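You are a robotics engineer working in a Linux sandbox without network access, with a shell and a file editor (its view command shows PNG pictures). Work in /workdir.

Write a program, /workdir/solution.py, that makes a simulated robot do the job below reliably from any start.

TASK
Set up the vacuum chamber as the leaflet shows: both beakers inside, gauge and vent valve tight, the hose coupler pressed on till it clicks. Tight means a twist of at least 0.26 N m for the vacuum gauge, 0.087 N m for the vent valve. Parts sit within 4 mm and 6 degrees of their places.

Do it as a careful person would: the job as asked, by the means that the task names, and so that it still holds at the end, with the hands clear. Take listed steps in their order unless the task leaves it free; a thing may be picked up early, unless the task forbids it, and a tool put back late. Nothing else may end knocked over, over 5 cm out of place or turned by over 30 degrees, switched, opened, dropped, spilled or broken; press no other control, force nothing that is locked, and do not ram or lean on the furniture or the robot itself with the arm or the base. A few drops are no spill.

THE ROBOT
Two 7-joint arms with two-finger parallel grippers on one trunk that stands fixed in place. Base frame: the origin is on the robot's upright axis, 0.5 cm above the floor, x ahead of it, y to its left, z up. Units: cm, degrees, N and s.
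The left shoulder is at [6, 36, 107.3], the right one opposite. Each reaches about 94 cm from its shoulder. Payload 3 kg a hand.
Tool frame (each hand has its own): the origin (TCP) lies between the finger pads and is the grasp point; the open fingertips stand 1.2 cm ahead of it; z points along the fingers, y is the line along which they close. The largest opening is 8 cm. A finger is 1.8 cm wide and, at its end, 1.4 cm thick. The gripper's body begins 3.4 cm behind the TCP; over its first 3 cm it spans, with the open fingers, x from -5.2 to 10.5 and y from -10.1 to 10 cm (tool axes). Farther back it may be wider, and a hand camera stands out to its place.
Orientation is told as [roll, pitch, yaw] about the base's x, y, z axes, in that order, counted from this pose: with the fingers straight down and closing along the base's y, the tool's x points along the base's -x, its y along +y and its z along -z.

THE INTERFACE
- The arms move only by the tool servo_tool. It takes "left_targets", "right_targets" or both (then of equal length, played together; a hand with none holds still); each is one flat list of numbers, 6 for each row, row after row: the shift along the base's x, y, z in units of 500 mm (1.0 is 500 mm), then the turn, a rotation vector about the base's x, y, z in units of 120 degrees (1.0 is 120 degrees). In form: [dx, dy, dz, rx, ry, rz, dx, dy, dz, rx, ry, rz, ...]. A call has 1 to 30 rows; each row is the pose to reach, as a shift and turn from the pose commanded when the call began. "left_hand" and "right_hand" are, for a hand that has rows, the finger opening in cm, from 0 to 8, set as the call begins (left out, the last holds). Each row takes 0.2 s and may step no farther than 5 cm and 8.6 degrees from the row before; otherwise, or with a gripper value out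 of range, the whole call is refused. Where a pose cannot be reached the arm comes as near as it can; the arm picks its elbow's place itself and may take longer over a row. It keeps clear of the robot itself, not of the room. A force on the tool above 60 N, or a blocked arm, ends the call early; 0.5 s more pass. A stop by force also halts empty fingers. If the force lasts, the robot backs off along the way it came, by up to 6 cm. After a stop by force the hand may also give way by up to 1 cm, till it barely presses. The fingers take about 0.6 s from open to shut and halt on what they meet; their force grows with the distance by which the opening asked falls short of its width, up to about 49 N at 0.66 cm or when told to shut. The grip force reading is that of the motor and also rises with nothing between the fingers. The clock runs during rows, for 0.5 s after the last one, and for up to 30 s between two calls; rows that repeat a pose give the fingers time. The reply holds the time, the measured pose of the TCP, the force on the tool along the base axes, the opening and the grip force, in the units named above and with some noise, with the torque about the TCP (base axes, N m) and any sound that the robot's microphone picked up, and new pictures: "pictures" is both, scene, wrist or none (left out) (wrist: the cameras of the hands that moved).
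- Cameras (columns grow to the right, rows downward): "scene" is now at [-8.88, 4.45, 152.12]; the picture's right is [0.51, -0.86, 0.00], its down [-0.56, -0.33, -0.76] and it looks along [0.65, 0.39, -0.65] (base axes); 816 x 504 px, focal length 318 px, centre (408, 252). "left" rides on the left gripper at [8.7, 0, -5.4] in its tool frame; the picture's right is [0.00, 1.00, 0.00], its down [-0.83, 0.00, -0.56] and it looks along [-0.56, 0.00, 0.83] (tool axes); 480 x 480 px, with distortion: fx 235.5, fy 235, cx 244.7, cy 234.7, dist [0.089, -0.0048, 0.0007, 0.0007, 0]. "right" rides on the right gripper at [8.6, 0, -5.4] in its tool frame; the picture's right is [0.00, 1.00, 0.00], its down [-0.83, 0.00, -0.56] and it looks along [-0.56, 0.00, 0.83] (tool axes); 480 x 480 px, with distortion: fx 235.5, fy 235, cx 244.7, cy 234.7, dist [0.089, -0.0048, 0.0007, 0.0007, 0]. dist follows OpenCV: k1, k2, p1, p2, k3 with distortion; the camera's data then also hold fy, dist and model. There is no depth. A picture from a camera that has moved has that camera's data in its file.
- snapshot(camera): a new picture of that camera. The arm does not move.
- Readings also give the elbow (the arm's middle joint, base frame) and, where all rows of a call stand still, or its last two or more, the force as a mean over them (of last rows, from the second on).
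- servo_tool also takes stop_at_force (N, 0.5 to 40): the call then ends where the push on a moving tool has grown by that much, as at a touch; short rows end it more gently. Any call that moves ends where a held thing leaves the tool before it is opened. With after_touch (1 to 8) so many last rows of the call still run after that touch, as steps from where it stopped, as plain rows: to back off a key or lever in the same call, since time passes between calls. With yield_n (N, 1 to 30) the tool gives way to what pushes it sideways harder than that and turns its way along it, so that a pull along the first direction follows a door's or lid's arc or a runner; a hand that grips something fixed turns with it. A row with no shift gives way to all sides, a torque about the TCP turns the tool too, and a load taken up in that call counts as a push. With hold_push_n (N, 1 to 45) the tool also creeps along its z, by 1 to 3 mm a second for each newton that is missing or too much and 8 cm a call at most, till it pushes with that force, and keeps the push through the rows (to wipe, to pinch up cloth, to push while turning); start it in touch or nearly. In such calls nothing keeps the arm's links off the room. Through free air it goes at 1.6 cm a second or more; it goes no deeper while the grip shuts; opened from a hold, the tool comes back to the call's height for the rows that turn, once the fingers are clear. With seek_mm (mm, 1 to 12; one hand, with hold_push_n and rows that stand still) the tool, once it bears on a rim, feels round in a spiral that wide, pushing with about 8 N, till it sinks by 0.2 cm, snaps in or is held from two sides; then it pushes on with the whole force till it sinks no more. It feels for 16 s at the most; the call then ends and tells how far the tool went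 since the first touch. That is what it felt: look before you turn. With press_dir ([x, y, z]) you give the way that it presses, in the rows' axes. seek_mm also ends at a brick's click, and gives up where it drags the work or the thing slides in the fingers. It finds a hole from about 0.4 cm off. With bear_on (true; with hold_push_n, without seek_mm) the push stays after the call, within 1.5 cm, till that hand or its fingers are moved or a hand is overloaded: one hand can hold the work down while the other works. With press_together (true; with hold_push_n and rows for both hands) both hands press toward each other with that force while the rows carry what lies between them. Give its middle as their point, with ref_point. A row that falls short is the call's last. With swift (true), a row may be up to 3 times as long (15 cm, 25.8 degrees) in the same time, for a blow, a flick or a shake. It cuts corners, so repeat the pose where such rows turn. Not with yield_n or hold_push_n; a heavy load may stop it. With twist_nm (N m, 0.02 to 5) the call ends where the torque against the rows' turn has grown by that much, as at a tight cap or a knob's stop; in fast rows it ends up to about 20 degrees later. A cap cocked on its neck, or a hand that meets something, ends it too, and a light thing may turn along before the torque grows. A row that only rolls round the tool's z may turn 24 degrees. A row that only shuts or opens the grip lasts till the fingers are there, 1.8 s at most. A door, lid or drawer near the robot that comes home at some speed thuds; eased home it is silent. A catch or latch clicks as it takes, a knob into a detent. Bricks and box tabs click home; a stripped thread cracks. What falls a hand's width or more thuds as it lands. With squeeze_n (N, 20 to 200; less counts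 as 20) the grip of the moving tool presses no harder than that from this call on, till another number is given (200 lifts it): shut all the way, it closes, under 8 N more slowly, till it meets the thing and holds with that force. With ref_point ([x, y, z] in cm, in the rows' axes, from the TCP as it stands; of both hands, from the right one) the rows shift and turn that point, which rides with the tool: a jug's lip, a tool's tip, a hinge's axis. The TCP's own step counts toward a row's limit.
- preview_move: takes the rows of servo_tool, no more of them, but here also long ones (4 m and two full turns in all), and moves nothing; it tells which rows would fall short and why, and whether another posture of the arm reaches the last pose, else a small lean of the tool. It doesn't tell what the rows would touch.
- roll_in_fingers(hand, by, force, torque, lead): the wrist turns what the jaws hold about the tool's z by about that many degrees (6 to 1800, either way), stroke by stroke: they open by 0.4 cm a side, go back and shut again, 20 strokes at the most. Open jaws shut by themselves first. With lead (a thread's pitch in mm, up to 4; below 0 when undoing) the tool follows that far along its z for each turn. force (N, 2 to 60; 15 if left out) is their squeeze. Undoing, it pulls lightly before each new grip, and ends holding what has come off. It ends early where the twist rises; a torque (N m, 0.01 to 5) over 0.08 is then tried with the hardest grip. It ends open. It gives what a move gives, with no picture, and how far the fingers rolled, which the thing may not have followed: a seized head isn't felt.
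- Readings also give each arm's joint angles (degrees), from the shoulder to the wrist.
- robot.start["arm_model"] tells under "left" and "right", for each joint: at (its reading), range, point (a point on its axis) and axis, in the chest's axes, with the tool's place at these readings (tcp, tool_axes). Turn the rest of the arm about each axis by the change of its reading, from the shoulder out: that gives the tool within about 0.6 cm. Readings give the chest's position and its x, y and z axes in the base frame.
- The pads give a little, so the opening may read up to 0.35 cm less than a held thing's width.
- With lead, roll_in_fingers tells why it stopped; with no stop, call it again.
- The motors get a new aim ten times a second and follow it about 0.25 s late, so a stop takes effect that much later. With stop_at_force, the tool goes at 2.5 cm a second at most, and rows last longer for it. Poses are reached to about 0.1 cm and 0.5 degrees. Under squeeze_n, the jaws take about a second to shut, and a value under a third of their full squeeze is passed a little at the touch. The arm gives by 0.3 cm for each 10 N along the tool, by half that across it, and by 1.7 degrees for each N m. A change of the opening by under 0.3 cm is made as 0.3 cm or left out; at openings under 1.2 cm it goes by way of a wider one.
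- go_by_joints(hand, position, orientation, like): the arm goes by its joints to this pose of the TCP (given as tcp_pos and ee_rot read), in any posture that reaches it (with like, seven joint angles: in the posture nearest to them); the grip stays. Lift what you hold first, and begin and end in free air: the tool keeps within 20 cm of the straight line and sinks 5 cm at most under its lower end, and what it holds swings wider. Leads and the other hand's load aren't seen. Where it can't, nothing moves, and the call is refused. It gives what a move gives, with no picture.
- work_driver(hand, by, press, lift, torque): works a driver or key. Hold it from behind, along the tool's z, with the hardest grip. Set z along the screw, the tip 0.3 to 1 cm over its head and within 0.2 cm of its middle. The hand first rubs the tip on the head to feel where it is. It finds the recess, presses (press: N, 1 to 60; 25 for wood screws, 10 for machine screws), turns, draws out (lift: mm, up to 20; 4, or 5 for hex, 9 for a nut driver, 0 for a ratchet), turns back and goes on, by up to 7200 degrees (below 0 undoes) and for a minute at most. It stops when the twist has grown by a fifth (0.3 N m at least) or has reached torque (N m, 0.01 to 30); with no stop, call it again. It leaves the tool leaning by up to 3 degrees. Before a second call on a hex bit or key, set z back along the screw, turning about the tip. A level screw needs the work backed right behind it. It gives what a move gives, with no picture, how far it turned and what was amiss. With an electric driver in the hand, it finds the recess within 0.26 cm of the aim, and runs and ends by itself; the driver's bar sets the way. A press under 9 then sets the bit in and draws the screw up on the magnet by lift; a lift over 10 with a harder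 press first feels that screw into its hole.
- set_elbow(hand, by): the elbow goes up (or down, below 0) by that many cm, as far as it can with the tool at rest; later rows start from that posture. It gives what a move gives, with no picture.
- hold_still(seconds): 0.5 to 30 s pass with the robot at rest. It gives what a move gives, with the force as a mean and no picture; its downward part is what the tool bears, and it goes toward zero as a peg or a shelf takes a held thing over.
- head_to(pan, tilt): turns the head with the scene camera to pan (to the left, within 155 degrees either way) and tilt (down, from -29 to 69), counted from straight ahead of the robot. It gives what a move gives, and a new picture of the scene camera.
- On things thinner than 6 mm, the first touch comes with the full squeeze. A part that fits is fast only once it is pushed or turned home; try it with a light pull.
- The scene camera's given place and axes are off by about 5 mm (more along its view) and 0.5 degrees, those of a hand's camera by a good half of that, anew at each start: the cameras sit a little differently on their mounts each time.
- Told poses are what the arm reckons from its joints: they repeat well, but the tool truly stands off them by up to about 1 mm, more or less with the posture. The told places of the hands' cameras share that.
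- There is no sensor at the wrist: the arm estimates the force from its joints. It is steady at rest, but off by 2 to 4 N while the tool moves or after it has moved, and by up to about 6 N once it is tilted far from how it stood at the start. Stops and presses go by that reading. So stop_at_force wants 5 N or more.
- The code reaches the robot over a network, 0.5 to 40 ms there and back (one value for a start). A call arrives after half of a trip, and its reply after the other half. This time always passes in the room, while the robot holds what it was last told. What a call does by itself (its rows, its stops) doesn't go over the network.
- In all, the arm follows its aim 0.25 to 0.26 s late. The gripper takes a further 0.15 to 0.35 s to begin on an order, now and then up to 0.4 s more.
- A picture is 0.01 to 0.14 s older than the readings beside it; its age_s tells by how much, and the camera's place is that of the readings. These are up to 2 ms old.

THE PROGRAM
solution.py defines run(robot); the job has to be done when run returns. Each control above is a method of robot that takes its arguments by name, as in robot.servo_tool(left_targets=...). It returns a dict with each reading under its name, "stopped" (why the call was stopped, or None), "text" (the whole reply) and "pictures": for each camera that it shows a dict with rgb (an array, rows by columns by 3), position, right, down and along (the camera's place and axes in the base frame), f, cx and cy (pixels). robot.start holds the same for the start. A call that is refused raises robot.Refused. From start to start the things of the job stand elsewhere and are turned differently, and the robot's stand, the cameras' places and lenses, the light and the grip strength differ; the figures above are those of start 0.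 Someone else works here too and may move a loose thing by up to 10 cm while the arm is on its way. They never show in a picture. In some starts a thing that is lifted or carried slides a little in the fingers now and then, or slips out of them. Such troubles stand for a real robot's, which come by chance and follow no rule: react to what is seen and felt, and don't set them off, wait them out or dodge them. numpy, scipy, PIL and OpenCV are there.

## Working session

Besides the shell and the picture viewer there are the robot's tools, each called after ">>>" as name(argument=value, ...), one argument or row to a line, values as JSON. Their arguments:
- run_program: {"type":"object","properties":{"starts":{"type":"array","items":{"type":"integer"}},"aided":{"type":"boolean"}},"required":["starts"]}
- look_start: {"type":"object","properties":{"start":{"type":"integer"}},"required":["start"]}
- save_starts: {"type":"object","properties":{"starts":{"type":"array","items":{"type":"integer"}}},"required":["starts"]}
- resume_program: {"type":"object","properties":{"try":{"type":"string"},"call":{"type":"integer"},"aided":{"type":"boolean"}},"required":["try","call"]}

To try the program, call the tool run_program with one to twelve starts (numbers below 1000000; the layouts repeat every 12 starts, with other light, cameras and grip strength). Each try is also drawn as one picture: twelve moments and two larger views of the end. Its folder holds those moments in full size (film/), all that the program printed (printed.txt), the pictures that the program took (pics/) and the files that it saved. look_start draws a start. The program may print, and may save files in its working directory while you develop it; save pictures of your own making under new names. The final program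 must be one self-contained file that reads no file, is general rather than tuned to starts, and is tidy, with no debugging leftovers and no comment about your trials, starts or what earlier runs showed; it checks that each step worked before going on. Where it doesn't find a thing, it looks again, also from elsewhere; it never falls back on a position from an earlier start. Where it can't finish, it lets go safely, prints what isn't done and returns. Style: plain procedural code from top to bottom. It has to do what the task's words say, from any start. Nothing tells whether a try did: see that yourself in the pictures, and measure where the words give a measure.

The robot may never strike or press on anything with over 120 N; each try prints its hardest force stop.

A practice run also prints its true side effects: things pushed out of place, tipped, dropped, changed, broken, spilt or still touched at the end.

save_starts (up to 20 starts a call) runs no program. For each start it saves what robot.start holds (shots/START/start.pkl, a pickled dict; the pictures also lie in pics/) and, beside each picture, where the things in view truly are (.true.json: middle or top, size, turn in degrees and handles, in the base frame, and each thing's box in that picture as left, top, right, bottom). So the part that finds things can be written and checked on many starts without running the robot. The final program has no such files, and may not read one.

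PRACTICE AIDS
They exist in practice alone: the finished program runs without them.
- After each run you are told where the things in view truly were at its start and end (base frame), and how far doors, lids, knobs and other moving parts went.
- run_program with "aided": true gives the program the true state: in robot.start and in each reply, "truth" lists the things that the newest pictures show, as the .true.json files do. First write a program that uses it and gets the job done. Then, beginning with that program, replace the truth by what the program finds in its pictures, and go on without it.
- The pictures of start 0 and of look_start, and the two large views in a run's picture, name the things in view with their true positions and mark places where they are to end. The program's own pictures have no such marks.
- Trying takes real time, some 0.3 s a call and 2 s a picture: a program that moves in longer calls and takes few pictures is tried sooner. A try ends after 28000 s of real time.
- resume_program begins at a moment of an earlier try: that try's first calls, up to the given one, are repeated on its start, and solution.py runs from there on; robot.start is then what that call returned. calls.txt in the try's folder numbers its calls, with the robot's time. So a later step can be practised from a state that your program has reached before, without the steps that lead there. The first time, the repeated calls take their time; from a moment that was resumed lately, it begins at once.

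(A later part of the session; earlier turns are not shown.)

>>> run_program(
  starts=[96,97,98,101,104,105,107,110],
  aided=true,
)

```text
start 96: the program ran to its end; ended at 588 s after 217 calls; force stops 0; side effects: none; picture: runs/030_start96/film.png
truly, at the start (base frame, cm): vacuum pot middle [78.8, 37.1, 78.7], turned 113.0 degrees; cup carrier middle [56.3, 40.8, 78.0], turned 91.0 degrees; silicone beaker middle [67.0, 54.8, 77.5], turned -79.0 degrees; silicone beaker middle [75.3, 60.6, 77.5], turned 159.0 degrees; rim gasket middle [52.8, 68.3, 74.3], turned 10.0 degrees; chamber lid middle [65.8, 10.9, 76.5], turned -72.0 degrees; vacuum gauge middle [60.4, -15.2, 74.6], turned -43.0 degrees; vent valve middle [59.1, -5.9, 75.0], turned -41.0 degrees; hose coupler middle [72.4, -17.8, 77.5], turned -85.0 degrees; fittings holder middle [71.2, -11.1, 75.3], turned -85.0 degrees
truly, at the end (base frame, cm): vacuum pot middle [78.8, 37.1, 78.7], turned 113.0 degrees; cup carrier middle [78.8, 37.1, 78.5], turned 90.0 degrees; silicone beaker middle [78.7, 41.7, 78.5], turned -87.0 degrees; silicone beaker middle [75.6, 35.3, 77.5], turned -113.0 degrees; rim gasket middle [52.8, 68.3, 74.3], turned 10.0 degrees; chamber lid middle [65.8, 10.9, 76.5], turned -72.0 degrees; vacuum gauge middle [60.4, -15.2, 74.6], turned -43.0 degrees; vent valve middle [59.1, -5.9, 75.0], turned -41.0 degrees; hose coupler middle [72.4, -17.8, 77.5], turned -85.0 degrees
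Trying again: the carrier has moved
Trying again: the first beaker slipped out of the fingers
Trying again: practice drop second beaker
Stopped: the second beaker was not found. Not done: second beaker, gasket, lid, gauge, valve, coupler
cpu 122 s, real 716 s, 73 pictures

start 97: the program ran to its end; ended at 909 s after 388 calls; force stops 0; side effects: none; picture: runs/030_start97/film.png
truly, at the start (base frame, cm): vacuum pot middle [87.6, 8.5, 78.7], turned -82.0 degrees; cup carrier middle [64.9, 11.3, 78.0], turned 13.0 degrees; silicone beaker middle [74.2, 27.2, 77.5], turned -54.0 degrees; silicone beaker middle [81.8, 44.0, 77.5], turned 178.0 degrees; rim gasket middle [65.8, 42.9, 74.3], turned -78.0 degrees; chamber lid middle [70.3, -8.5, 76.5], turned -83.0 degrees; vacuum gauge middle [77.9, -39.8, 74.6], turned -21.0 degrees; vent valve middle [65.9, -24.5, 75.0], turned 81.0 degrees; hose coupler middle [76.5, -34.2, 77.5], turned -87.0 degrees; fittings holder middle [75.6, -27.4, 75.3], turned -87.0 degrees
truly, at the end (base frame, cm): vacuum pot middle [67.0, 13.2, 78.7], turned -79.0 degrees; cup carrier middle [67.0, 13.2, 78.5], turned -87.0 degrees; silicone beaker middle [91.8, 0.1, 75.7], turned -77.0 degrees; silicone beaker middle [67.3, 8.6, 78.5], turned -120.0 degrees; rim gasket middle [65.8, 42.9, 74.3], turned -78.0 degrees; chamber lid middle [76.9, 60.7, 76.5], turned -30.0 degrees; vacuum gauge middle [77.9, -39.8, 74.6], turned -21.0 degrees; vent valve middle [65.9, -24.5, 75.0], turned 81.0 degrees; hose coupler middle [76.5, -34.2, 77.5], turned -87.0 degrees
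Trying again: the first beaker slipped out of the fingers
Trying again: the first beaker slipped out of the fingers
Trying again: practice drop second beaker
Trying again: the fingers did not close on the second beaker
Trying again: there is no way to take the second beaker
Trying again: there is no way to take the second beaker
Trying again: there is no way to take the second beaker
Trying again: there is no way to take the second beaker
Trying again: there is no way to take the second beaker
Trying again: there is no way to take the second beaker
Trying again: there is no way to take the second beaker
Trying again: there is no way to take the second beaker
Trying again: there is no way to take the second beaker
Trying again: there is no way to take the second beaker
Trying again: there is no way to take the second beaker
Stopped: there is no way to take the second beaker. Not done: second beaker, gasket, lid, gauge, valve, coupler
cpu 125 s, real 984 s, 99 pictures

start 98: the program ran to its end; ended at 835 s after 332 calls; force stops 0; side effects: none; picture: runs/030_start98/film.png
truly, at the start (base frame, cm): vacuum pot middle [86.8, 5.8, 79.6], turned -93.0 degrees; cup carrier middle [61.1, 15.4, 78.9], turned -173.0 degrees; silicone beaker middle [78.5, 22.0, 78.4], turned -22.0 degrees; silicone beaker middle [69.7, 35.7, 78.4], turned 14.0 degrees; rim gasket middle [65.7, 50.4, 75.2], turned 99.0 degrees; chamber lid middle [70.1, -10.8, 77.4], turned -79.0 degrees; vacuum gauge middle [66.0, -28.0, 75.5], turned 12.0 degrees; vent valve middle [79.0, -47.4, 75.9], turned 80.0 degrees; hose coupler middle [78.1, -36.4, 78.4], turned -71.0 degrees; fittings holder middle [75.7, -30.1, 76.2], turned -73.0 degrees
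truly, at the end (base frame, cm): vacuum pot middle [67.2, 11.2, 79.6], turned -95.0 degrees; cup carrier middle [67.1, 11.1, 79.4], turned 91.0 degrees; silicone beaker middle [67.2, 6.3, 79.4], turned 8.0 degrees; silicone beaker middle [67.1, 15.6, 79.4], turned 114.0 degrees; rim gasket middle [67.2, 11.2, 84.7], turned 67.0 degrees; chamber lid middle [67.2, 11.2, 87.9], turned -89.0 degrees; vacuum gauge middle [66.0, -28.0, 75.5], turned 12.0 degrees; vent valve middle [79.0, -47.4, 75.9], turned 80.0 degrees; hose coupler middle [78.1, -36.4, 78.4], turned -71.0 degrees
Trying again: practice drop second beaker
Trying again: practice drop gasket
Trying again: the fingers did not close on the gasket
Trying again: the fingers did not close on the gasket
Trying again: the fingers met something beside the gasket
Trying again: practice drop lid
Stopped: practice ends here. Not done: gauge, valve, coupler
cpu 113 s, real 952 s, 87 pictures

start 101: the program ran to its end; ended at 844 s after 344 calls; force stops 0; side effects: none; picture: runs/030_start101/film.png
truly, at the start (base frame, cm): vacuum pot middle [86.5, 2.0, 79.3], turned -77.0 degrees; cup carrier middle [65.3, 15.0, 78.6], turned -97.0 degrees; silicone beaker middle [60.4, 28.9, 78.1], turned -101.0 degrees; silicone beaker middle [82.1, 18.1, 78.1], turned 33.0 degrees; rim gasket middle [60.8, 45.4, 74.9], turned 76.0 degrees; chamber lid middle [65.4, -11.2, 77.1], turned -92.0 degrees; vacuum gauge middle [54.5, -24.5, 75.2], turned 148.0 degrees; vent valve middle [57.6, -45.6, 75.6], turned 16.0 degrees; hose coupler middle [66.0, -41.8, 78.1], turned -96.0 degrees; fittings holder middle [66.2, -35.0, 75.9], turned -96.0 degrees
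truly, at the end (base frame, cm): vacuum pot middle [65.3, 11.3, 79.3], turned -74.0 degrees; cup carrier middle [65.4, 11.3, 79.1], turned 91.0 degrees; silicone beaker middle [65.2, 16.0, 79.1], turned -80.0 degrees; silicone beaker middle [65.5, 6.7, 79.1], turned -101.0 degrees; rim gasket middle [65.3, 11.2, 84.4], turned 65.0 degrees; chamber lid middle [65.3, 11.2, 87.6], turned -88.0 degrees; vacuum gauge middle [54.5, -24.5, 75.2], turned 148.0 degrees; vent valve middle [57.6, -45.6, 75.6], turned 16.0 degrees; hose coupler middle [66.0, -41.8, 78.1], turned -96.0 degrees
Trying again: practice drop first beaker
Trying again: practice drop second beaker
Trying again: practice drop gasket
Stopped: practice ends here. Not done: gauge, valve, coupler
cpu 111 s, real 945 s, 90 pictures

start 104: the program ran to its end; ended at 757 s after 314 calls; force stops 0; side effects: none; picture: runs/030_start104/film.png
truly, at the start (base frame, cm): vacuum pot middle [85.2, 28.2, 78.5], turned 14.0 degrees; cup carrier middle [63.6, 29.8, 77.8], turned -96.0 degrees; silicone beaker middle [89.3, 46.2, 77.3], turned -96.0 degrees; silicone beaker middle [81.5, 49.7, 77.3], turned -174.0 degrees; rim gasket middle [64.3, 55.9, 74.1], turned 109.0 degrees; chamber lid middle [75.0, 2.5, 76.3], turned -84.0 degrees; vacuum gauge middle [58.1, -22.7, 74.4], turned 4.0 degrees; vent valve middle [60.1, -14.1, 74.8], turned 29.0 degrees; hose coupler middle [70.9, -27.4, 77.3], turned -88.0 degrees; fittings holder middle [70.1, -20.6, 75.1], turned -88.0 degrees
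truly, at the end (base frame, cm): vacuum pot middle [66.1, 22.1, 78.5], turned 14.0 degrees; cup carrier middle [65.9, 22.0, 78.3], turned -90.0 degrees; silicone beaker middle [65.9, 17.3, 78.3], turned -102.0 degrees; silicone beaker middle [65.9, 26.6, 78.3], turned 141.0 degrees; rim gasket middle [66.0, 27.2, 81.7], turned 115.0 degrees; chamber lid middle [75.0, 2.5, 76.3], turned -84.0 degrees; vacuum gauge middle [58.1, -22.7, 74.4], turned 4.0 degrees; vent valve middle [60.1, -14.1, 74.8], turned 29.0 degrees; hose coupler middle [70.9, -27.4, 77.3], turned -88.0 degrees
Trying again: the second beaker slipped out of the fingers
Trying again: practice drop gasket
Trying again: there is no way to take the gasket
Trying again: there is no way to take the gasket
Trying again: there is no way to take the gasket
Trying again: there is no way to take the gasket
Trying again: there is no way to take the gasket
Trying again: there is no way to take the gasket
Trying again: there is no way to take the gasket
Trying again: there is no way to take the gasket
Trying again: there is no way to take the gasket
Trying again: there is no way to take the gasket
Trying again: there is no way to take the gasket
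Trying again: there is no way to take the gasket
Trying again: there is no way to take the gasket
Stopped: there is no way to take the gasket. Not done: gasket, lid, gauge, valve, coupler
cpu 142 s, real 886 s, 86 pictures

start 105: the program ran to its end; ended at 974 s after 364 calls; force stops 0; side effects: none; picture: runs/030_start105/film.png
truly, at the start (base frame, cm): vacuum pot middle [84.6, -2.1, 78.3], turned -87.0 degrees; cup carrier middle [64.8, 15.4, 77.6], turned -98.0 degrees; silicone beaker middle [62.3, 1.0, 77.1], turned 105.0 degrees; silicone beaker middle [81.7, 14.1, 77.1], turned 118.0 degrees; rim gasket middle [79.9, 36.5, 73.9], turned 97.0 degrees; chamber lid middle [61.6, -17.1, 76.1], turned -94.0 degrees; vacuum gauge middle [53.4, -32.2, 74.2], turned -14.0 degrees; vent valve middle [61.7, -54.4, 74.6], turned 85.0 degrees; hose coupler middle [59.7, -47.6, 77.1], turned -100.0 degrees; fittings holder middle [60.3, -40.8, 74.9], turned -100.0 degrees; vacuum hose middle [87.6, -37.8, 74.3]
truly, at the end (base frame, cm): vacuum pot middle [68.4, 5.6, 78.3], turned -86.0 degrees; cup carrier middle [68.5, 5.7, 78.1], turned -88.0 degrees; silicone beaker middle [68.8, 1.0, 78.1], turned -137.0 degrees; silicone beaker middle [68.5, 10.2, 78.1], turned 147.0 degrees; rim gasket middle [68.3, 5.6, 83.4], turned 96.0 degrees; chamber lid middle [68.3, 5.6, 86.6], turned -88.0 degrees; vacuum gauge middle [53.4, -32.2, 74.2], turned -14.0 degrees; vent valve middle [61.7, -54.4, 74.6], turned 85.0 degrees; hose coupler middle [59.7, -47.6, 77.1], turned -100.0 degrees; fittings holder middle [60.3, -40.8, 74.9], turned -100.0 degrees
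Trying again: practice drop second beaker
Trying again: practice drop gasket
Trying again: practice drop lid
Stopped: practice ends here. Not done: gauge, valve, coupler
cpu 216 s, real 1138 s, 109 pictures

start 107: the program ran to its end; ended at 603 s after 251 calls; force stops 0; side effects: none; picture: runs/030_start107/film.png
truly, at the start (base frame, cm): vacuum pot middle [85.6, 8.5, 80.0], turned 179.0 degrees; cup carrier middle [60.6, 22.8, 79.3], turned 80.0 degrees; silicone beaker middle [84.0, 55.3, 78.8], turned -88.0 degrees; silicone beaker middle [83.6, 26.3, 78.8], turned -115.0 degrees; rim gasket middle [61.4, 53.7, 75.6], turned 115.0 degrees; chamber lid middle [64.4, -2.5, 77.8], turned -86.0 degrees; vacuum gauge middle [75.2, -41.3, 75.9], turned -124.0 degrees; vent valve middle [58.5, -29.0, 76.3], turned -48.0 degrees; hose coupler middle [68.5, -37.1, 78.8], turned -82.0 degrees; fittings holder middle [67.0, -30.4, 76.6], turned -82.0 degrees
truly, at the end (base frame, cm): vacuum pot middle [65.0, 19.0, 80.0], turned 177.0 degrees; cup carrier middle [65.2, 18.8, 79.8], turned 91.0 degrees; silicone beaker middle [65.4, 14.2, 79.8], turned -177.0 degrees; silicone beaker middle [65.2, 23.3, 79.8], turned -70.0 degrees; rim gasket middle [65.0, 18.9, 85.1], turned 30.0 degrees; chamber lid middle [65.0, 19.0, 88.3], turned -89.0 degrees; vacuum gauge middle [75.2, -41.3, 75.9], turned -124.0 degrees; vent valve middle [58.5, -29.0, 76.3], turned -48.0 degrees; hose coupler middle [68.5, -37.1, 78.8], turned -82.0 degrees
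Trying again: practice drop gasket
Trying again: practice drop lid
Stopped: practice ends here. Not done: gauge, valve, coupler
cpu 89 s, real 744 s, 69 pictures

start 110: the program ran to its end; ended at 757 s after 307 calls; force stops 0; side effects: none; picture: runs/030_start110/film.png
truly, at the start (base frame, cm): vacuum pot middle [86.8, 5.8, 79.6], turned -93.0 degrees; cup carrier middle [61.1, 15.4, 78.9], turned -173.0 degrees; silicone beaker middle [78.5, 22.0, 78.4], turned -22.0 degrees; silicone beaker middle [69.7, 35.7, 78.4], turned 14.0 degrees; rim gasket middle [65.7, 50.4, 75.2], turned 99.0 degrees; chamber lid middle [70.1, -10.8, 77.4], turned -79.0 degrees; vacuum gauge middle [66.0, -28.0, 75.5], turned 12.0 degrees; vent valve middle [79.0, -47.4, 75.9], turned 80.0 degrees; hose coupler middle [78.1, -36.4, 78.4], turned -71.0 degrees; fittings holder middle [75.7, -30.1, 76.2], turned -73.0 degrees
truly, at the end (base frame, cm): vacuum pot middle [67.3, 10.9, 79.6], turned -96.0 degrees; cup carrier middle [67.5, 10.9, 79.4], turned 90.0 degrees; silicone beaker middle [67.5, 15.4, 79.4], turned 8.0 degrees; silicone beaker middle [67.6, 6.2, 79.4], turned 15.0 degrees; rim gasket middle [67.2, 10.9, 84.7], turned 104.0 degrees; chamber lid middle [67.2, 10.9, 87.9], turned -90.0 degrees; vacuum gauge middle [66.0, -28.0, 75.5], turned 12.0 degrees; vent valve middle [79.0, -47.4, 75.9], turned 80.0 degrees; hose coupler middle [78.1, -36.4, 78.4], turned -71.0 degrees
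Trying again: practice drop gasket
Trying again: the fingers met something beside the gasket
Trying again: the fingers met something beside the gasket
Trying again: the fingers met something beside the gasket
Trying again: the fingers met something beside the gasket
Trying again: the fingers did not close on the gasket
Trying again: practice drop lid
Stopped: practice ends here. Not done: gauge, valve, coupler
cpu 105 s, real 878 s, 84 pictures
```

```bash
cd /workdir/dev; ls; wc -l sol/*; cat build.sh; ls ../runs | tail -30
```

```text
after.py
base.py
bench.py
build.sh
cal7.pkl
calib.py
cb.py
dbg.py
e1.py
e10.py
e11.py
e2.py
e3.py
e4.py
e5.py
e6.py
e7.py
e8.py
e9.py
ed.py
fails
fit0.py
gk.py
hb.py
held.pkl
lg
lib.py
lint.py
loads018.pkl
meas.py
meas2.py
mont.py
slides.py
slips.py
smoke.py
sol
sol_018
sol_bak21
sol_bak28
state.py
t1.py
t10.py
t11.py
t12.out
t12.py
t13.py
t14.py
t15.py
t16.py
t17.py
t2.py
t3.py
t4.py
t5.py
t6.py
t7.py
t8.py
t9.py
tab1.py
td.py
tr
v1.py
v2.py
v3.py
vb.py
vb2.py
vs.py
worlds.pkl
worlds_old.pkl
zoom.py
   85 sol/a_head.py
  249 sol/b_shapes.py
  311 sol/c_vision.py
  194 sol/d_arms.py
  233 sol/e_plan.py
  187 sol/f_look.py
  519 sol/g_steps.py
   99 sol/z_debug.py
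 1877 total
#!/bin/sh
cd /workdir/dev/sol
cat a_head.py b_shapes.py c_vision.py d_arms.py e_plan.py f_look.py g_steps.py > ../lib.py
if [ "$1" = final ]; then cp ../lib.py /workdir/solution.py; else cat ../lib.py z_debug.py > /workdir/solution.py; fi
python3 -c "import ast;ast.parse(open('/workdir/solution.py').read())"
027_start98
027_start99
028_start102
028_start107
028_start108
028_start109
028_start110
028_start111
028_start112
028_start115
028_start116
028_start117
028_start118
028_start77
029_start101
029_start104
029_start105
029_start107
029_start110
029_start96
029_start97
029_start98
030_start101
030_start104
030_start105
030_start107
030_start110
030_start96
030_start97
030_start98
```

```bash
cd /workdir/dev; cat sol/a_head.py sol/b_shapes.py
```

```text
"""Sets up the vacuum chamber in the leaflet's order: carrier, beakers, gasket, lid, gauge, valve, coupler.

Parts are found in the hand cameras' pictures by their colours and measured by fitting their outlines.
Lengths are in cm, angles in degrees; a pose is a position p and a rotation matrix R in the base frame.
"""
import cv2
import numpy as np
from scipy.spatial import cKDTree
from scipy.spatial.transform import Rotation

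X, Y, Z = np.eye(3)
LEVEL = np.eye(3)
HANDS = ('left', 'right')
SIDE = {'left': 1, 'right': -1}

# What is known of the robot and the room; run() fills it.
world = {}


class Setback(Exception):
    """An attempt went wrong; the step can be tried again."""


class Unfinished(Exception):
    """A step of the job could not be done."""


# ---------------------------------------------------------------- geometry

def rot(vector):
    return Rotation.from_rotvec(vector, degrees=True).as_matrix()


def rotvec(R):
    return Rotation.from_matrix(R).as_rotvec(degrees=True)


def length(vectors):
    return np.linalg.norm(vectors, axis=-1)


def unit(vector):
    return vector / max(length(vector), 1e-9)


def heading(angle):
    return np.array([np.cos(np.radians(angle)), np.sin(np.radians(angle)), 0.0])


def bearing(vector):
    return np.degrees(np.arctan2(vector[1], vector[0]))


def wrap(angle, period=360.0):
    return (angle + period / 2) % period - period / 2


def angle_between(a, b):
    return np.degrees(np.arccos(np.clip(unit(a) @ unit(b), -1, 1)))


def apart(a, b):
    """Distance as seen from above."""
    return length((a - b)[..., :2])


def at_height(p, z):
    return np.array([p[0], p[1], z])


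def compose(a, b):
    """Pose b, given in the frame of pose a, in the frame that a is given in."""
    return a[0] + a[1] @ b[0], a[1] @ b[1]


def relative(a, b):
    """Pose b in the frame of pose a."""
    return (b[0] - a[0]) @ a[1], a[1].T @ b[1]


def circle(centre, radius, count, frame=LEVEL):
    angles = (np.arange(count) + 0.5) * 2 * np.pi / count
    return np.asarray(centre, float) + radius * np.stack([np.cos(angles), np.sin(angles)], 1) @ frame[:, :2].T


# ---------------------------------------------------------------- shapes of the parts
# A part's frame has its origin at the foot and z along its axis. An outline is a tuple of arrays with
# a row for each edge point: place, direction of the edge, direction into the part, the colour that
# grows in that direction, and whether the eye can see the point.

LIGHT = np.array([0.58, 0.58, 0.58])
RED = np.array([0.82, -0.41, -0.41])
GREEN = np.array([-0.5, 0.8, -0.3])
BLUE = np.array([-0.6, -0.17, 0.78])
BRASS = np.array([0.7, 0.1, -0.7])
BLACK = np.array([0.2, -0.75, -0.6])
ANY = np.zeros(3)
ABOUT_Y = np.array([Z, X, Y]).T

POT_RIM, POT_FLOOR, SOCKET, SOCKET_FLOOR = 10.5, 0.5, 4.6, 0.5
GASKET_SKIRT, LID_TOP, BAR_TOP, PORT_SPACING, NIPPLE_FOOT = 1.0, 1.6, 3.8, 6.0, 4.2


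def join(*outlines):
    return tuple(np.concatenate(column) for column in zip(*outlines))


def only(outline, keep):
    return outline[:4] + (outline[4] & keep,)


def line(a, b, inward, colour, count, seen=True):
    a, b = np.asarray(a, float), np.asarray(b, float)
    ones = np.ones((count, 1))
    points = a + (np.arange(count)[:, None] + 0.5) / count * (b - a)
    return points, ones * (b - a) / length(b - a), ones * inward, ones * colour, np.full(count, bool(seen))


def ring(centre, radius, colour, count, frame=LEVEL):
    out = circle(np.zeros(3), 1, count, frame)
    return (centre + radius * out, np.cross(frame[:, 2], out), -out, np.tile(colour, (count, 1)),
            np.ones(count, bool))


def facing(outline, eye):
    """For each point of a ring, how much its outer wall is turned to the eye."""
    sight = eye - outline[0]
    return -np.sum(outline[2] * sight, 1) / length(sight)


def half(outline, eye, near):
    """The near (1) or far (-1) half of a ring."""
    return only(outline, near * facing(outline, eye) > 0.08)


def rim(centre, radius, end, colour, count, eye, frame=LEVEL):
    """The silhouette of a cylinder's upper (1) or lower (-1) end."""
    edge = ring(centre, radius, colour, count, frame)
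    wall, face = facing(edge, eye), end * (eye - centre) @ frame[:, 2]
    return edge[0], edge[1], edge[2] - end * frame[:, 2], edge[3], (wall * face < 0) & (np.abs(wall) > 0.08)


def flanks(a, radius_a, b, radius_b, colour, count, eye):
    """The two straight sides of a cone's silhouette."""
    a, b = np.asarray(a, float), np.asarray(b, float)
    axis = (b - a) / length(b - a)
    height = (eye - a) @ axis
    toward = eye - a - height * axis
    cos = (radius_a + (radius_b - radius_a) * height / length(b - a)) / length(toward)
    seen, cos, toward = abs(cos) < 0.9, np.clip(cos, -0.9, 0.9), toward / length(toward)
    outs = [cos * toward + side * np.sqrt(1 - cos ** 2) * np.cross(axis, toward) for side in (-1, 1)]
    return join(*[line(a + radius_a * out, b + radius_b * out, -out, colour, count, seen) for out in outs])


def behind(outline, eye, centre, radius, top):
    """Which points an upright pillar hides."""
    points, sight = outline[0], eye - outline[0]
    exit_at = np.clip((top - points[:, 2]) / np.maximum(sight[:, 2], 1e-6), 0, 1)
    nearest = np.sum((centre - points)[:, :2] * sight[:, :2], 1) / np.maximum(length(sight[:, :2]) ** 2, 1e-6)
    return apart(points + np.clip(nearest, 0, exit_at)[:, None] * sight, centre) < radius


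def pot_outline(eye):
    return join(ring(POT_RIM * Z, 8.6, LIGHT, 48), ring(POT_RIM * Z, 8.25, -LIGHT, 48),
                flanks(Z, 8.55, 9 * Z, 8.55, ANY, 8, eye))


def carrier_outline(eye):
    plate = join(rim(0.45 * Z, 7.95, 1, LIGHT, 40, eye), rim(0 * Z, 7.95, -1, LIGHT, 40, eye),
                 *[ring(side * SOCKET * X + 1.6 * Z, radius, colour, 24)
                   for side in (-1, 1) for radius, colour in ((2.22, -LIGHT), (2.63, LIGHT))])
    return join(only(plate, ~behind(plate, eye, 0 * Z, 1.2, 9)), ring(9 * Z, 0.9, ANY, 12),
                flanks(7.4 * Z, 0.9, 8.8 * Z, 0.9, ANY, 3, eye), flanks(3 * Z, 0.7, 6.5 * Z, 0.7, ANY, 4, eye))


def beaker_outline(eye):
    return join(rim(8 * Z, 2.66, 1, LIGHT, 28, eye), rim(0 * Z, 1.93, -1, ANY, 20, eye),
                only(half(ring(8 * Z, 2.43, -LIGHT, 28), eye, 1), eye[2] > 9),
                flanks(0.5 * Z, 2.09, 7.5 * Z, 2.58, ANY, 10, eye),
                only(half(ring(4.45 * Z, 2.33, -BLUE, 20), eye, 1), eye[2] > 6))


def gasket_outline(eye):
    return join(rim(1.6 * Z, 9.24, 1, RED, 48, eye), rim(0 * Z, 9.24, -1, RED, 48, eye),
                half(ring(1.6 * Z, 7.8, -RED, 48), eye, 1), half(ring(1.15 * Z, 7.8, -RED, 48), eye, -1))


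def lid_outline(eye):
    top, nipple = BAR_TOP * Z, PORT_SPACING * X
    bar = join(*[line(top + s * 1.2 * Y - 7.5 * X, top + s * 1.2 * Y + 7.5 * X, -s * Y, LIGHT, 20) for s in (-1, 1)],
               *[line(top + s * 7.5 * X - 1.2 * Y, top + s * 7.5 * X + 1.2 * Y, -s * X, LIGHT, 5) for s in (-1, 1)],
               ring(top, 0.7, -LIGHT, 14), ring(top - nipple, 0.52, -LIGHT, 14))
    return join(only(bar, ~behind(bar, eye, nipple, 0.95, 6.1)), rim(nipple + 6 * Z, 0.44, 1, BRASS, 10, eye),
                flanks(nipple + 4.6 * Z, 0.5, nipple + 5.8 * Z, 0.5, BRASS, 4, eye),
                rim(LID_TOP * Z, 9.6, 1, ANY, 24, eye), rim(0.6 * Z, 9.6, -1, ANY, 24, eye))


def holder_outline(eye):
    edges = []
    for axis, reach, along, count in ((Y, 2.4, 8.2 * X, 16), (X, 8.2, 2.4 * Y, 10)):
        for out in (axis, -axis):
            centre = reach * out + 2 * Z * (eye @ out < reach)
            edges.append(line(centre - along, centre + along, -out, BRASS, count))
    return join(*edges)


def coupler_outline(eye):
    barb = flanks(3.07 * Z + 1.2 * Y, 0.42, 3.07 * Z + 2.1 * Y, 0.42, BRASS, 4, eye)
    top_glints = 75 < angle_between(eye - 4 * Z, Z) < 90
    return join(only(rim(4 * Z, 1.0, 1, BLUE, 20, eye), not top_glints), half(ring(2.15 * Z, 1.05, BLUE, 20), eye, 1),
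                flanks(2.3 * Z, 1.03, 3.8 * Z, 1.03, BLUE, 5, eye), flanks(0.2 * Z, 1.02, 1.9 * Z, 1.02, ANY, 5, eye),
                rim(0.03 * Z, 1.0, -1, ANY, 14, eye), only(barb, ~behind(barb, eye, 0 * Z, 1.1, 4)))


def stem_outline(thread, hexagon, eye):
    return join(rim(0.09 * Z, thread - 0.08, -1, BRASS, 14, eye),
                flanks(0.2 * Z, thread, 0.8 * Z, thread, BRASS, 3, eye),
                flanks(1.1 * Z, hexagon, 2.2 * Z, hexagon, BRASS, 4, eye))


def gauge_outline(eye):
    centre = 4.8 * Z
    case = join(*[rim(centre + s * 1.08 * Y, 2.47, s, BLACK, 36, eye, ABOUT_Y) for s in (-1, 1)],
                flanks(centre - 1.1 * Y, 2.47, centre + 1.1 * Y, 2.47, BLACK, 4, eye))
    return join(only(case, (np.abs(case[0][:, 0]) > 1.2) | (case[0][:, 2] > 4.8)),
                only(stem_outline(0.6, 0.87, eye), angle_between(eye, Z) > 45))


def valve_outline(eye):
    slant = angle_between(eye, Z)
    return join(rim(3.25 * Z, 1.46, -1, GREEN, 24, eye), rim(4.77 * Z, 1.38, 1, GREEN, 24, eye),
                flanks(3.4 * Z, 1.5, 4.5 * Z, 1.5, GREEN, 5, eye), only(stem_outline(0.39, 0.74, eye), slant > 35),
                only(flanks(2.6 * Z, 0.36, 3.0 * Z, 0.36, BRASS, 2, eye), 60 < slant < 110))


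def steps(start, stop, spacing=1.2):
    return np.linspace(start, stop, int(np.ceil(abs(stop - start) / spacing)) + 1)


def drum(radius, low, high, bore=0.0, centre=0 * Z, frame=LEVEL):
    """Points on the wall and the upper end of a cylinder."""
    rings = [(radius, z) for z in steps(low, high)] + [(r, high) for r in steps(bore, radius)[:-1]]
    return np.concatenate([circle(centre + z * frame[:, 2], r, int(5.3 * r) + 4, frame) for r, z in rings])


def block(half_length, half_width, top):
    return np.array([(x, y, z) for x in steps(-half_length, half_length) for y in steps(-half_width, half_width)
                     for z in (top - 1.2, top)])


def stroke(a, b):
    return np.linspace(a, b, 16)


def lying(height, rise=0.0, roll=0.0):
    """A rest with the part's axis along x and, before it is rolled, its y upward."""
    return rot(-rise * Y) @ rot(roll * X) @ np.array([Y, Z, X]).T, height


def aslant(*slopes, spins=(0,)):
    """The rests of a part that leans on something, from pairs of its tilt and height."""
    return [(rot(tilt * X) @ rot(spin * Z), height) for tilt, height in slopes for spin in spins]


STANDING, ON_HOLDER = (LEVEL, 0.0), (LEVEL, 2.0)
TIPPING_OVER = [lying(2.9, -18, roll) for roll in range(0, 360, 30)]

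# Middle and spread of each colour as log lightness, warmth and greenness against the grey of the fingers.
COLOURS = {
    'white': ((0.15, 0.04, 0.0), (0.4, 0.13, 0.06)),
    'steel': ((-0.9, 0.0, 0.0), (0.8, 0.1, 0.05)),
    'black': ((-1.1, 0.0, -0.02), (0.55, 0.1, 0.05)),
    'red': ((-0.65, 1.1, -0.3), (0.6, 0.5, 0.28)),
    'green': ((-0.85, -0.12, 0.6), (0.7, 0.4, 0.22)),
    'sky': ((-0.7, -0.64, 0.11), (0.7, 0.17, 0.11)),
    'cobalt': ((-0.6, -1.0, -0.08), (0.6, 0.3, 0.14)),
    'brass': ((-0.5, 1.0, 0.27), (0.7, 0.42, 0.14)),
    'wood': ((-0.2, 0.8, 0.08), (0.5, 0.38, 0.2)),
}

# outline: see above; body: points of the surface that hide what is behind them; clear: further points of the surface;
# rests: how the part can sit on the table, as (R, height of its origin); spins: turns about its axis to try in a fit;
# paint: patches of one colour, as (points, radius around them, colour); leaning: how it can sit in or against the pot.
SHAPES = {
    'gasket': dict(outline=gasket_outline, rests=[STANDING], body=[drum(9.3, 0, 1.6, 7.8)],
                   paint=[(circle(1.5 * Z, 8.55, 60), 0.6, 'red')],
                   leaning=aslant((15, 10), (30, 9), (42, 8), (50, 7), (60, 8), (35, 5.3), (20, 3.2))),
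    'carrier': dict(outline=carrier_outline, rests=[STANDING],
                    body=[drum(7.95, 0, 0.45), drum(0.9, 1, 9),
                          *[drum(2.6, 1.6, 1.6, 2.6, side * SOCKET * X) for side in (-1, 1)]],
                    paint=[([0.5 * Z], 7.7, 'white')], spins=(0, -20, 20, -40, 40, -60, 60, -80, 80),
                    leaning=aslant((15, 2), (30, 4.2), (45, 5.8), (60, 7), (25, 8.5))),
    'pot': dict(outline=pot_outline, rests=[STANDING], body=[drum(8.5, 0, POT_RIM, 8.5)],
                paint=[(circle(POT_RIM * Z, 8.42, 160), 0.25, 'white'), ([POT_RIM * Z], 8.3, 'steel')]),
    'holder': dict(outline=holder_outline, rests=[STANDING], body=[block(8.2, 2.4, 2)],
                   paint=[(stroke(2 * Z - 6 * X, 2 * Z + 6 * X), 2.2, 'wood')]),
    'lid': dict(outline=lid_outline, rests=[STANDING],
                body=[block(7.1, 0.7, BAR_TOP - 0.4), drum(0.5, 4, 6, 0, PORT_SPACING * X)],
                clear=[drum(9.6, 0, LID_TOP), block(7.5, 1.2, BAR_TOP)],
                paint=[(stroke(BAR_TOP * Z - 6.4 * X, BAR_TOP * Z + 4 * X), 1.1, 'white'),
                       ([PORT_SPACING * X + 4.6 * Z], 0.6, 'brass')], spins=(0, -8, 8, -16, 16),
                leaning=aslant((18, 3), (35, 5.5), (52, 7.5), spins=range(0, 360, 30))),
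    'beaker': dict(outline=beaker_outline, rests=[STANDING, lying(2.0, 4.4)],
                   body=[drum(2.2, 0, 3.5, 2.2), drum(2.6, 4.5, 8, 2.6)],
                   paint=[([1.2 * Z], 1.8, 'sky'), (circle(7.5 * Z, 2.3, 30), 0.4, 'white')],
                   leaning=aslant((20, 1.6), (45, 2.3), (68, 2.8))),
    'coupler': dict(outline=coupler_outline, rests=[STANDING, lying(1.05, 0, 90), lying(1.05, 0, -90)],
                    body=[drum(1.05, 0, 4), drum(0.45, 1, 4, 0, 3.07 * Z, ABOUT_Y)],
                    paint=[([3.3 * Z], 0.9, 'cobalt'), ([3.07 * Z + 1.7 * Y], 0.45, 'brass')]),
    'gauge': dict(outline=gauge_outline,
                  rests=[lying(1.1), lying(1.1, 0, 180), lying(0.55, 24, 90), lying(0.55, 24, -90)],
                  body=[drum(0.8, 0, 2.3), *[drum(2.5, -s * 1.1, s * 1.1, 0, 4.8 * Z, ABOUT_Y) for s in (-1, 1)]],
                  paint=[([4.8 * Z + 0.8 * Y], 2.4, 'black'), ([4.8 * Z - 1.1 * Y], 2.0, 'white'),
                         (stroke(0.5 * Z, 1.7 * Z), 0.6, 'brass')]),
    'valve': dict(outline=valve_outline, rests=[lying(1.5), lying(0.42, 18), lying(4.8, -90)],
                  body=[drum(0.7, 0, 3), drum(1.5, 3.2, 4.8)],
                  paint=[([4 * Z], 1.1, 'green'), (stroke(0.6 * Z, 2 * Z), 0.55, 'brass')]),
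}


def pose_of(part):
    return part['p'], part['R']


def body(part, see_through=True):
    shape = SHAPES[part['kind']]
    points = np.concatenate(shape['body'] + (shape.get('clear', []) if see_through else []))
    return part['p'] + world['scale'] * points @ part['R'].T


def middle(part):
    return body(part, see_through=False).mean(0)
```

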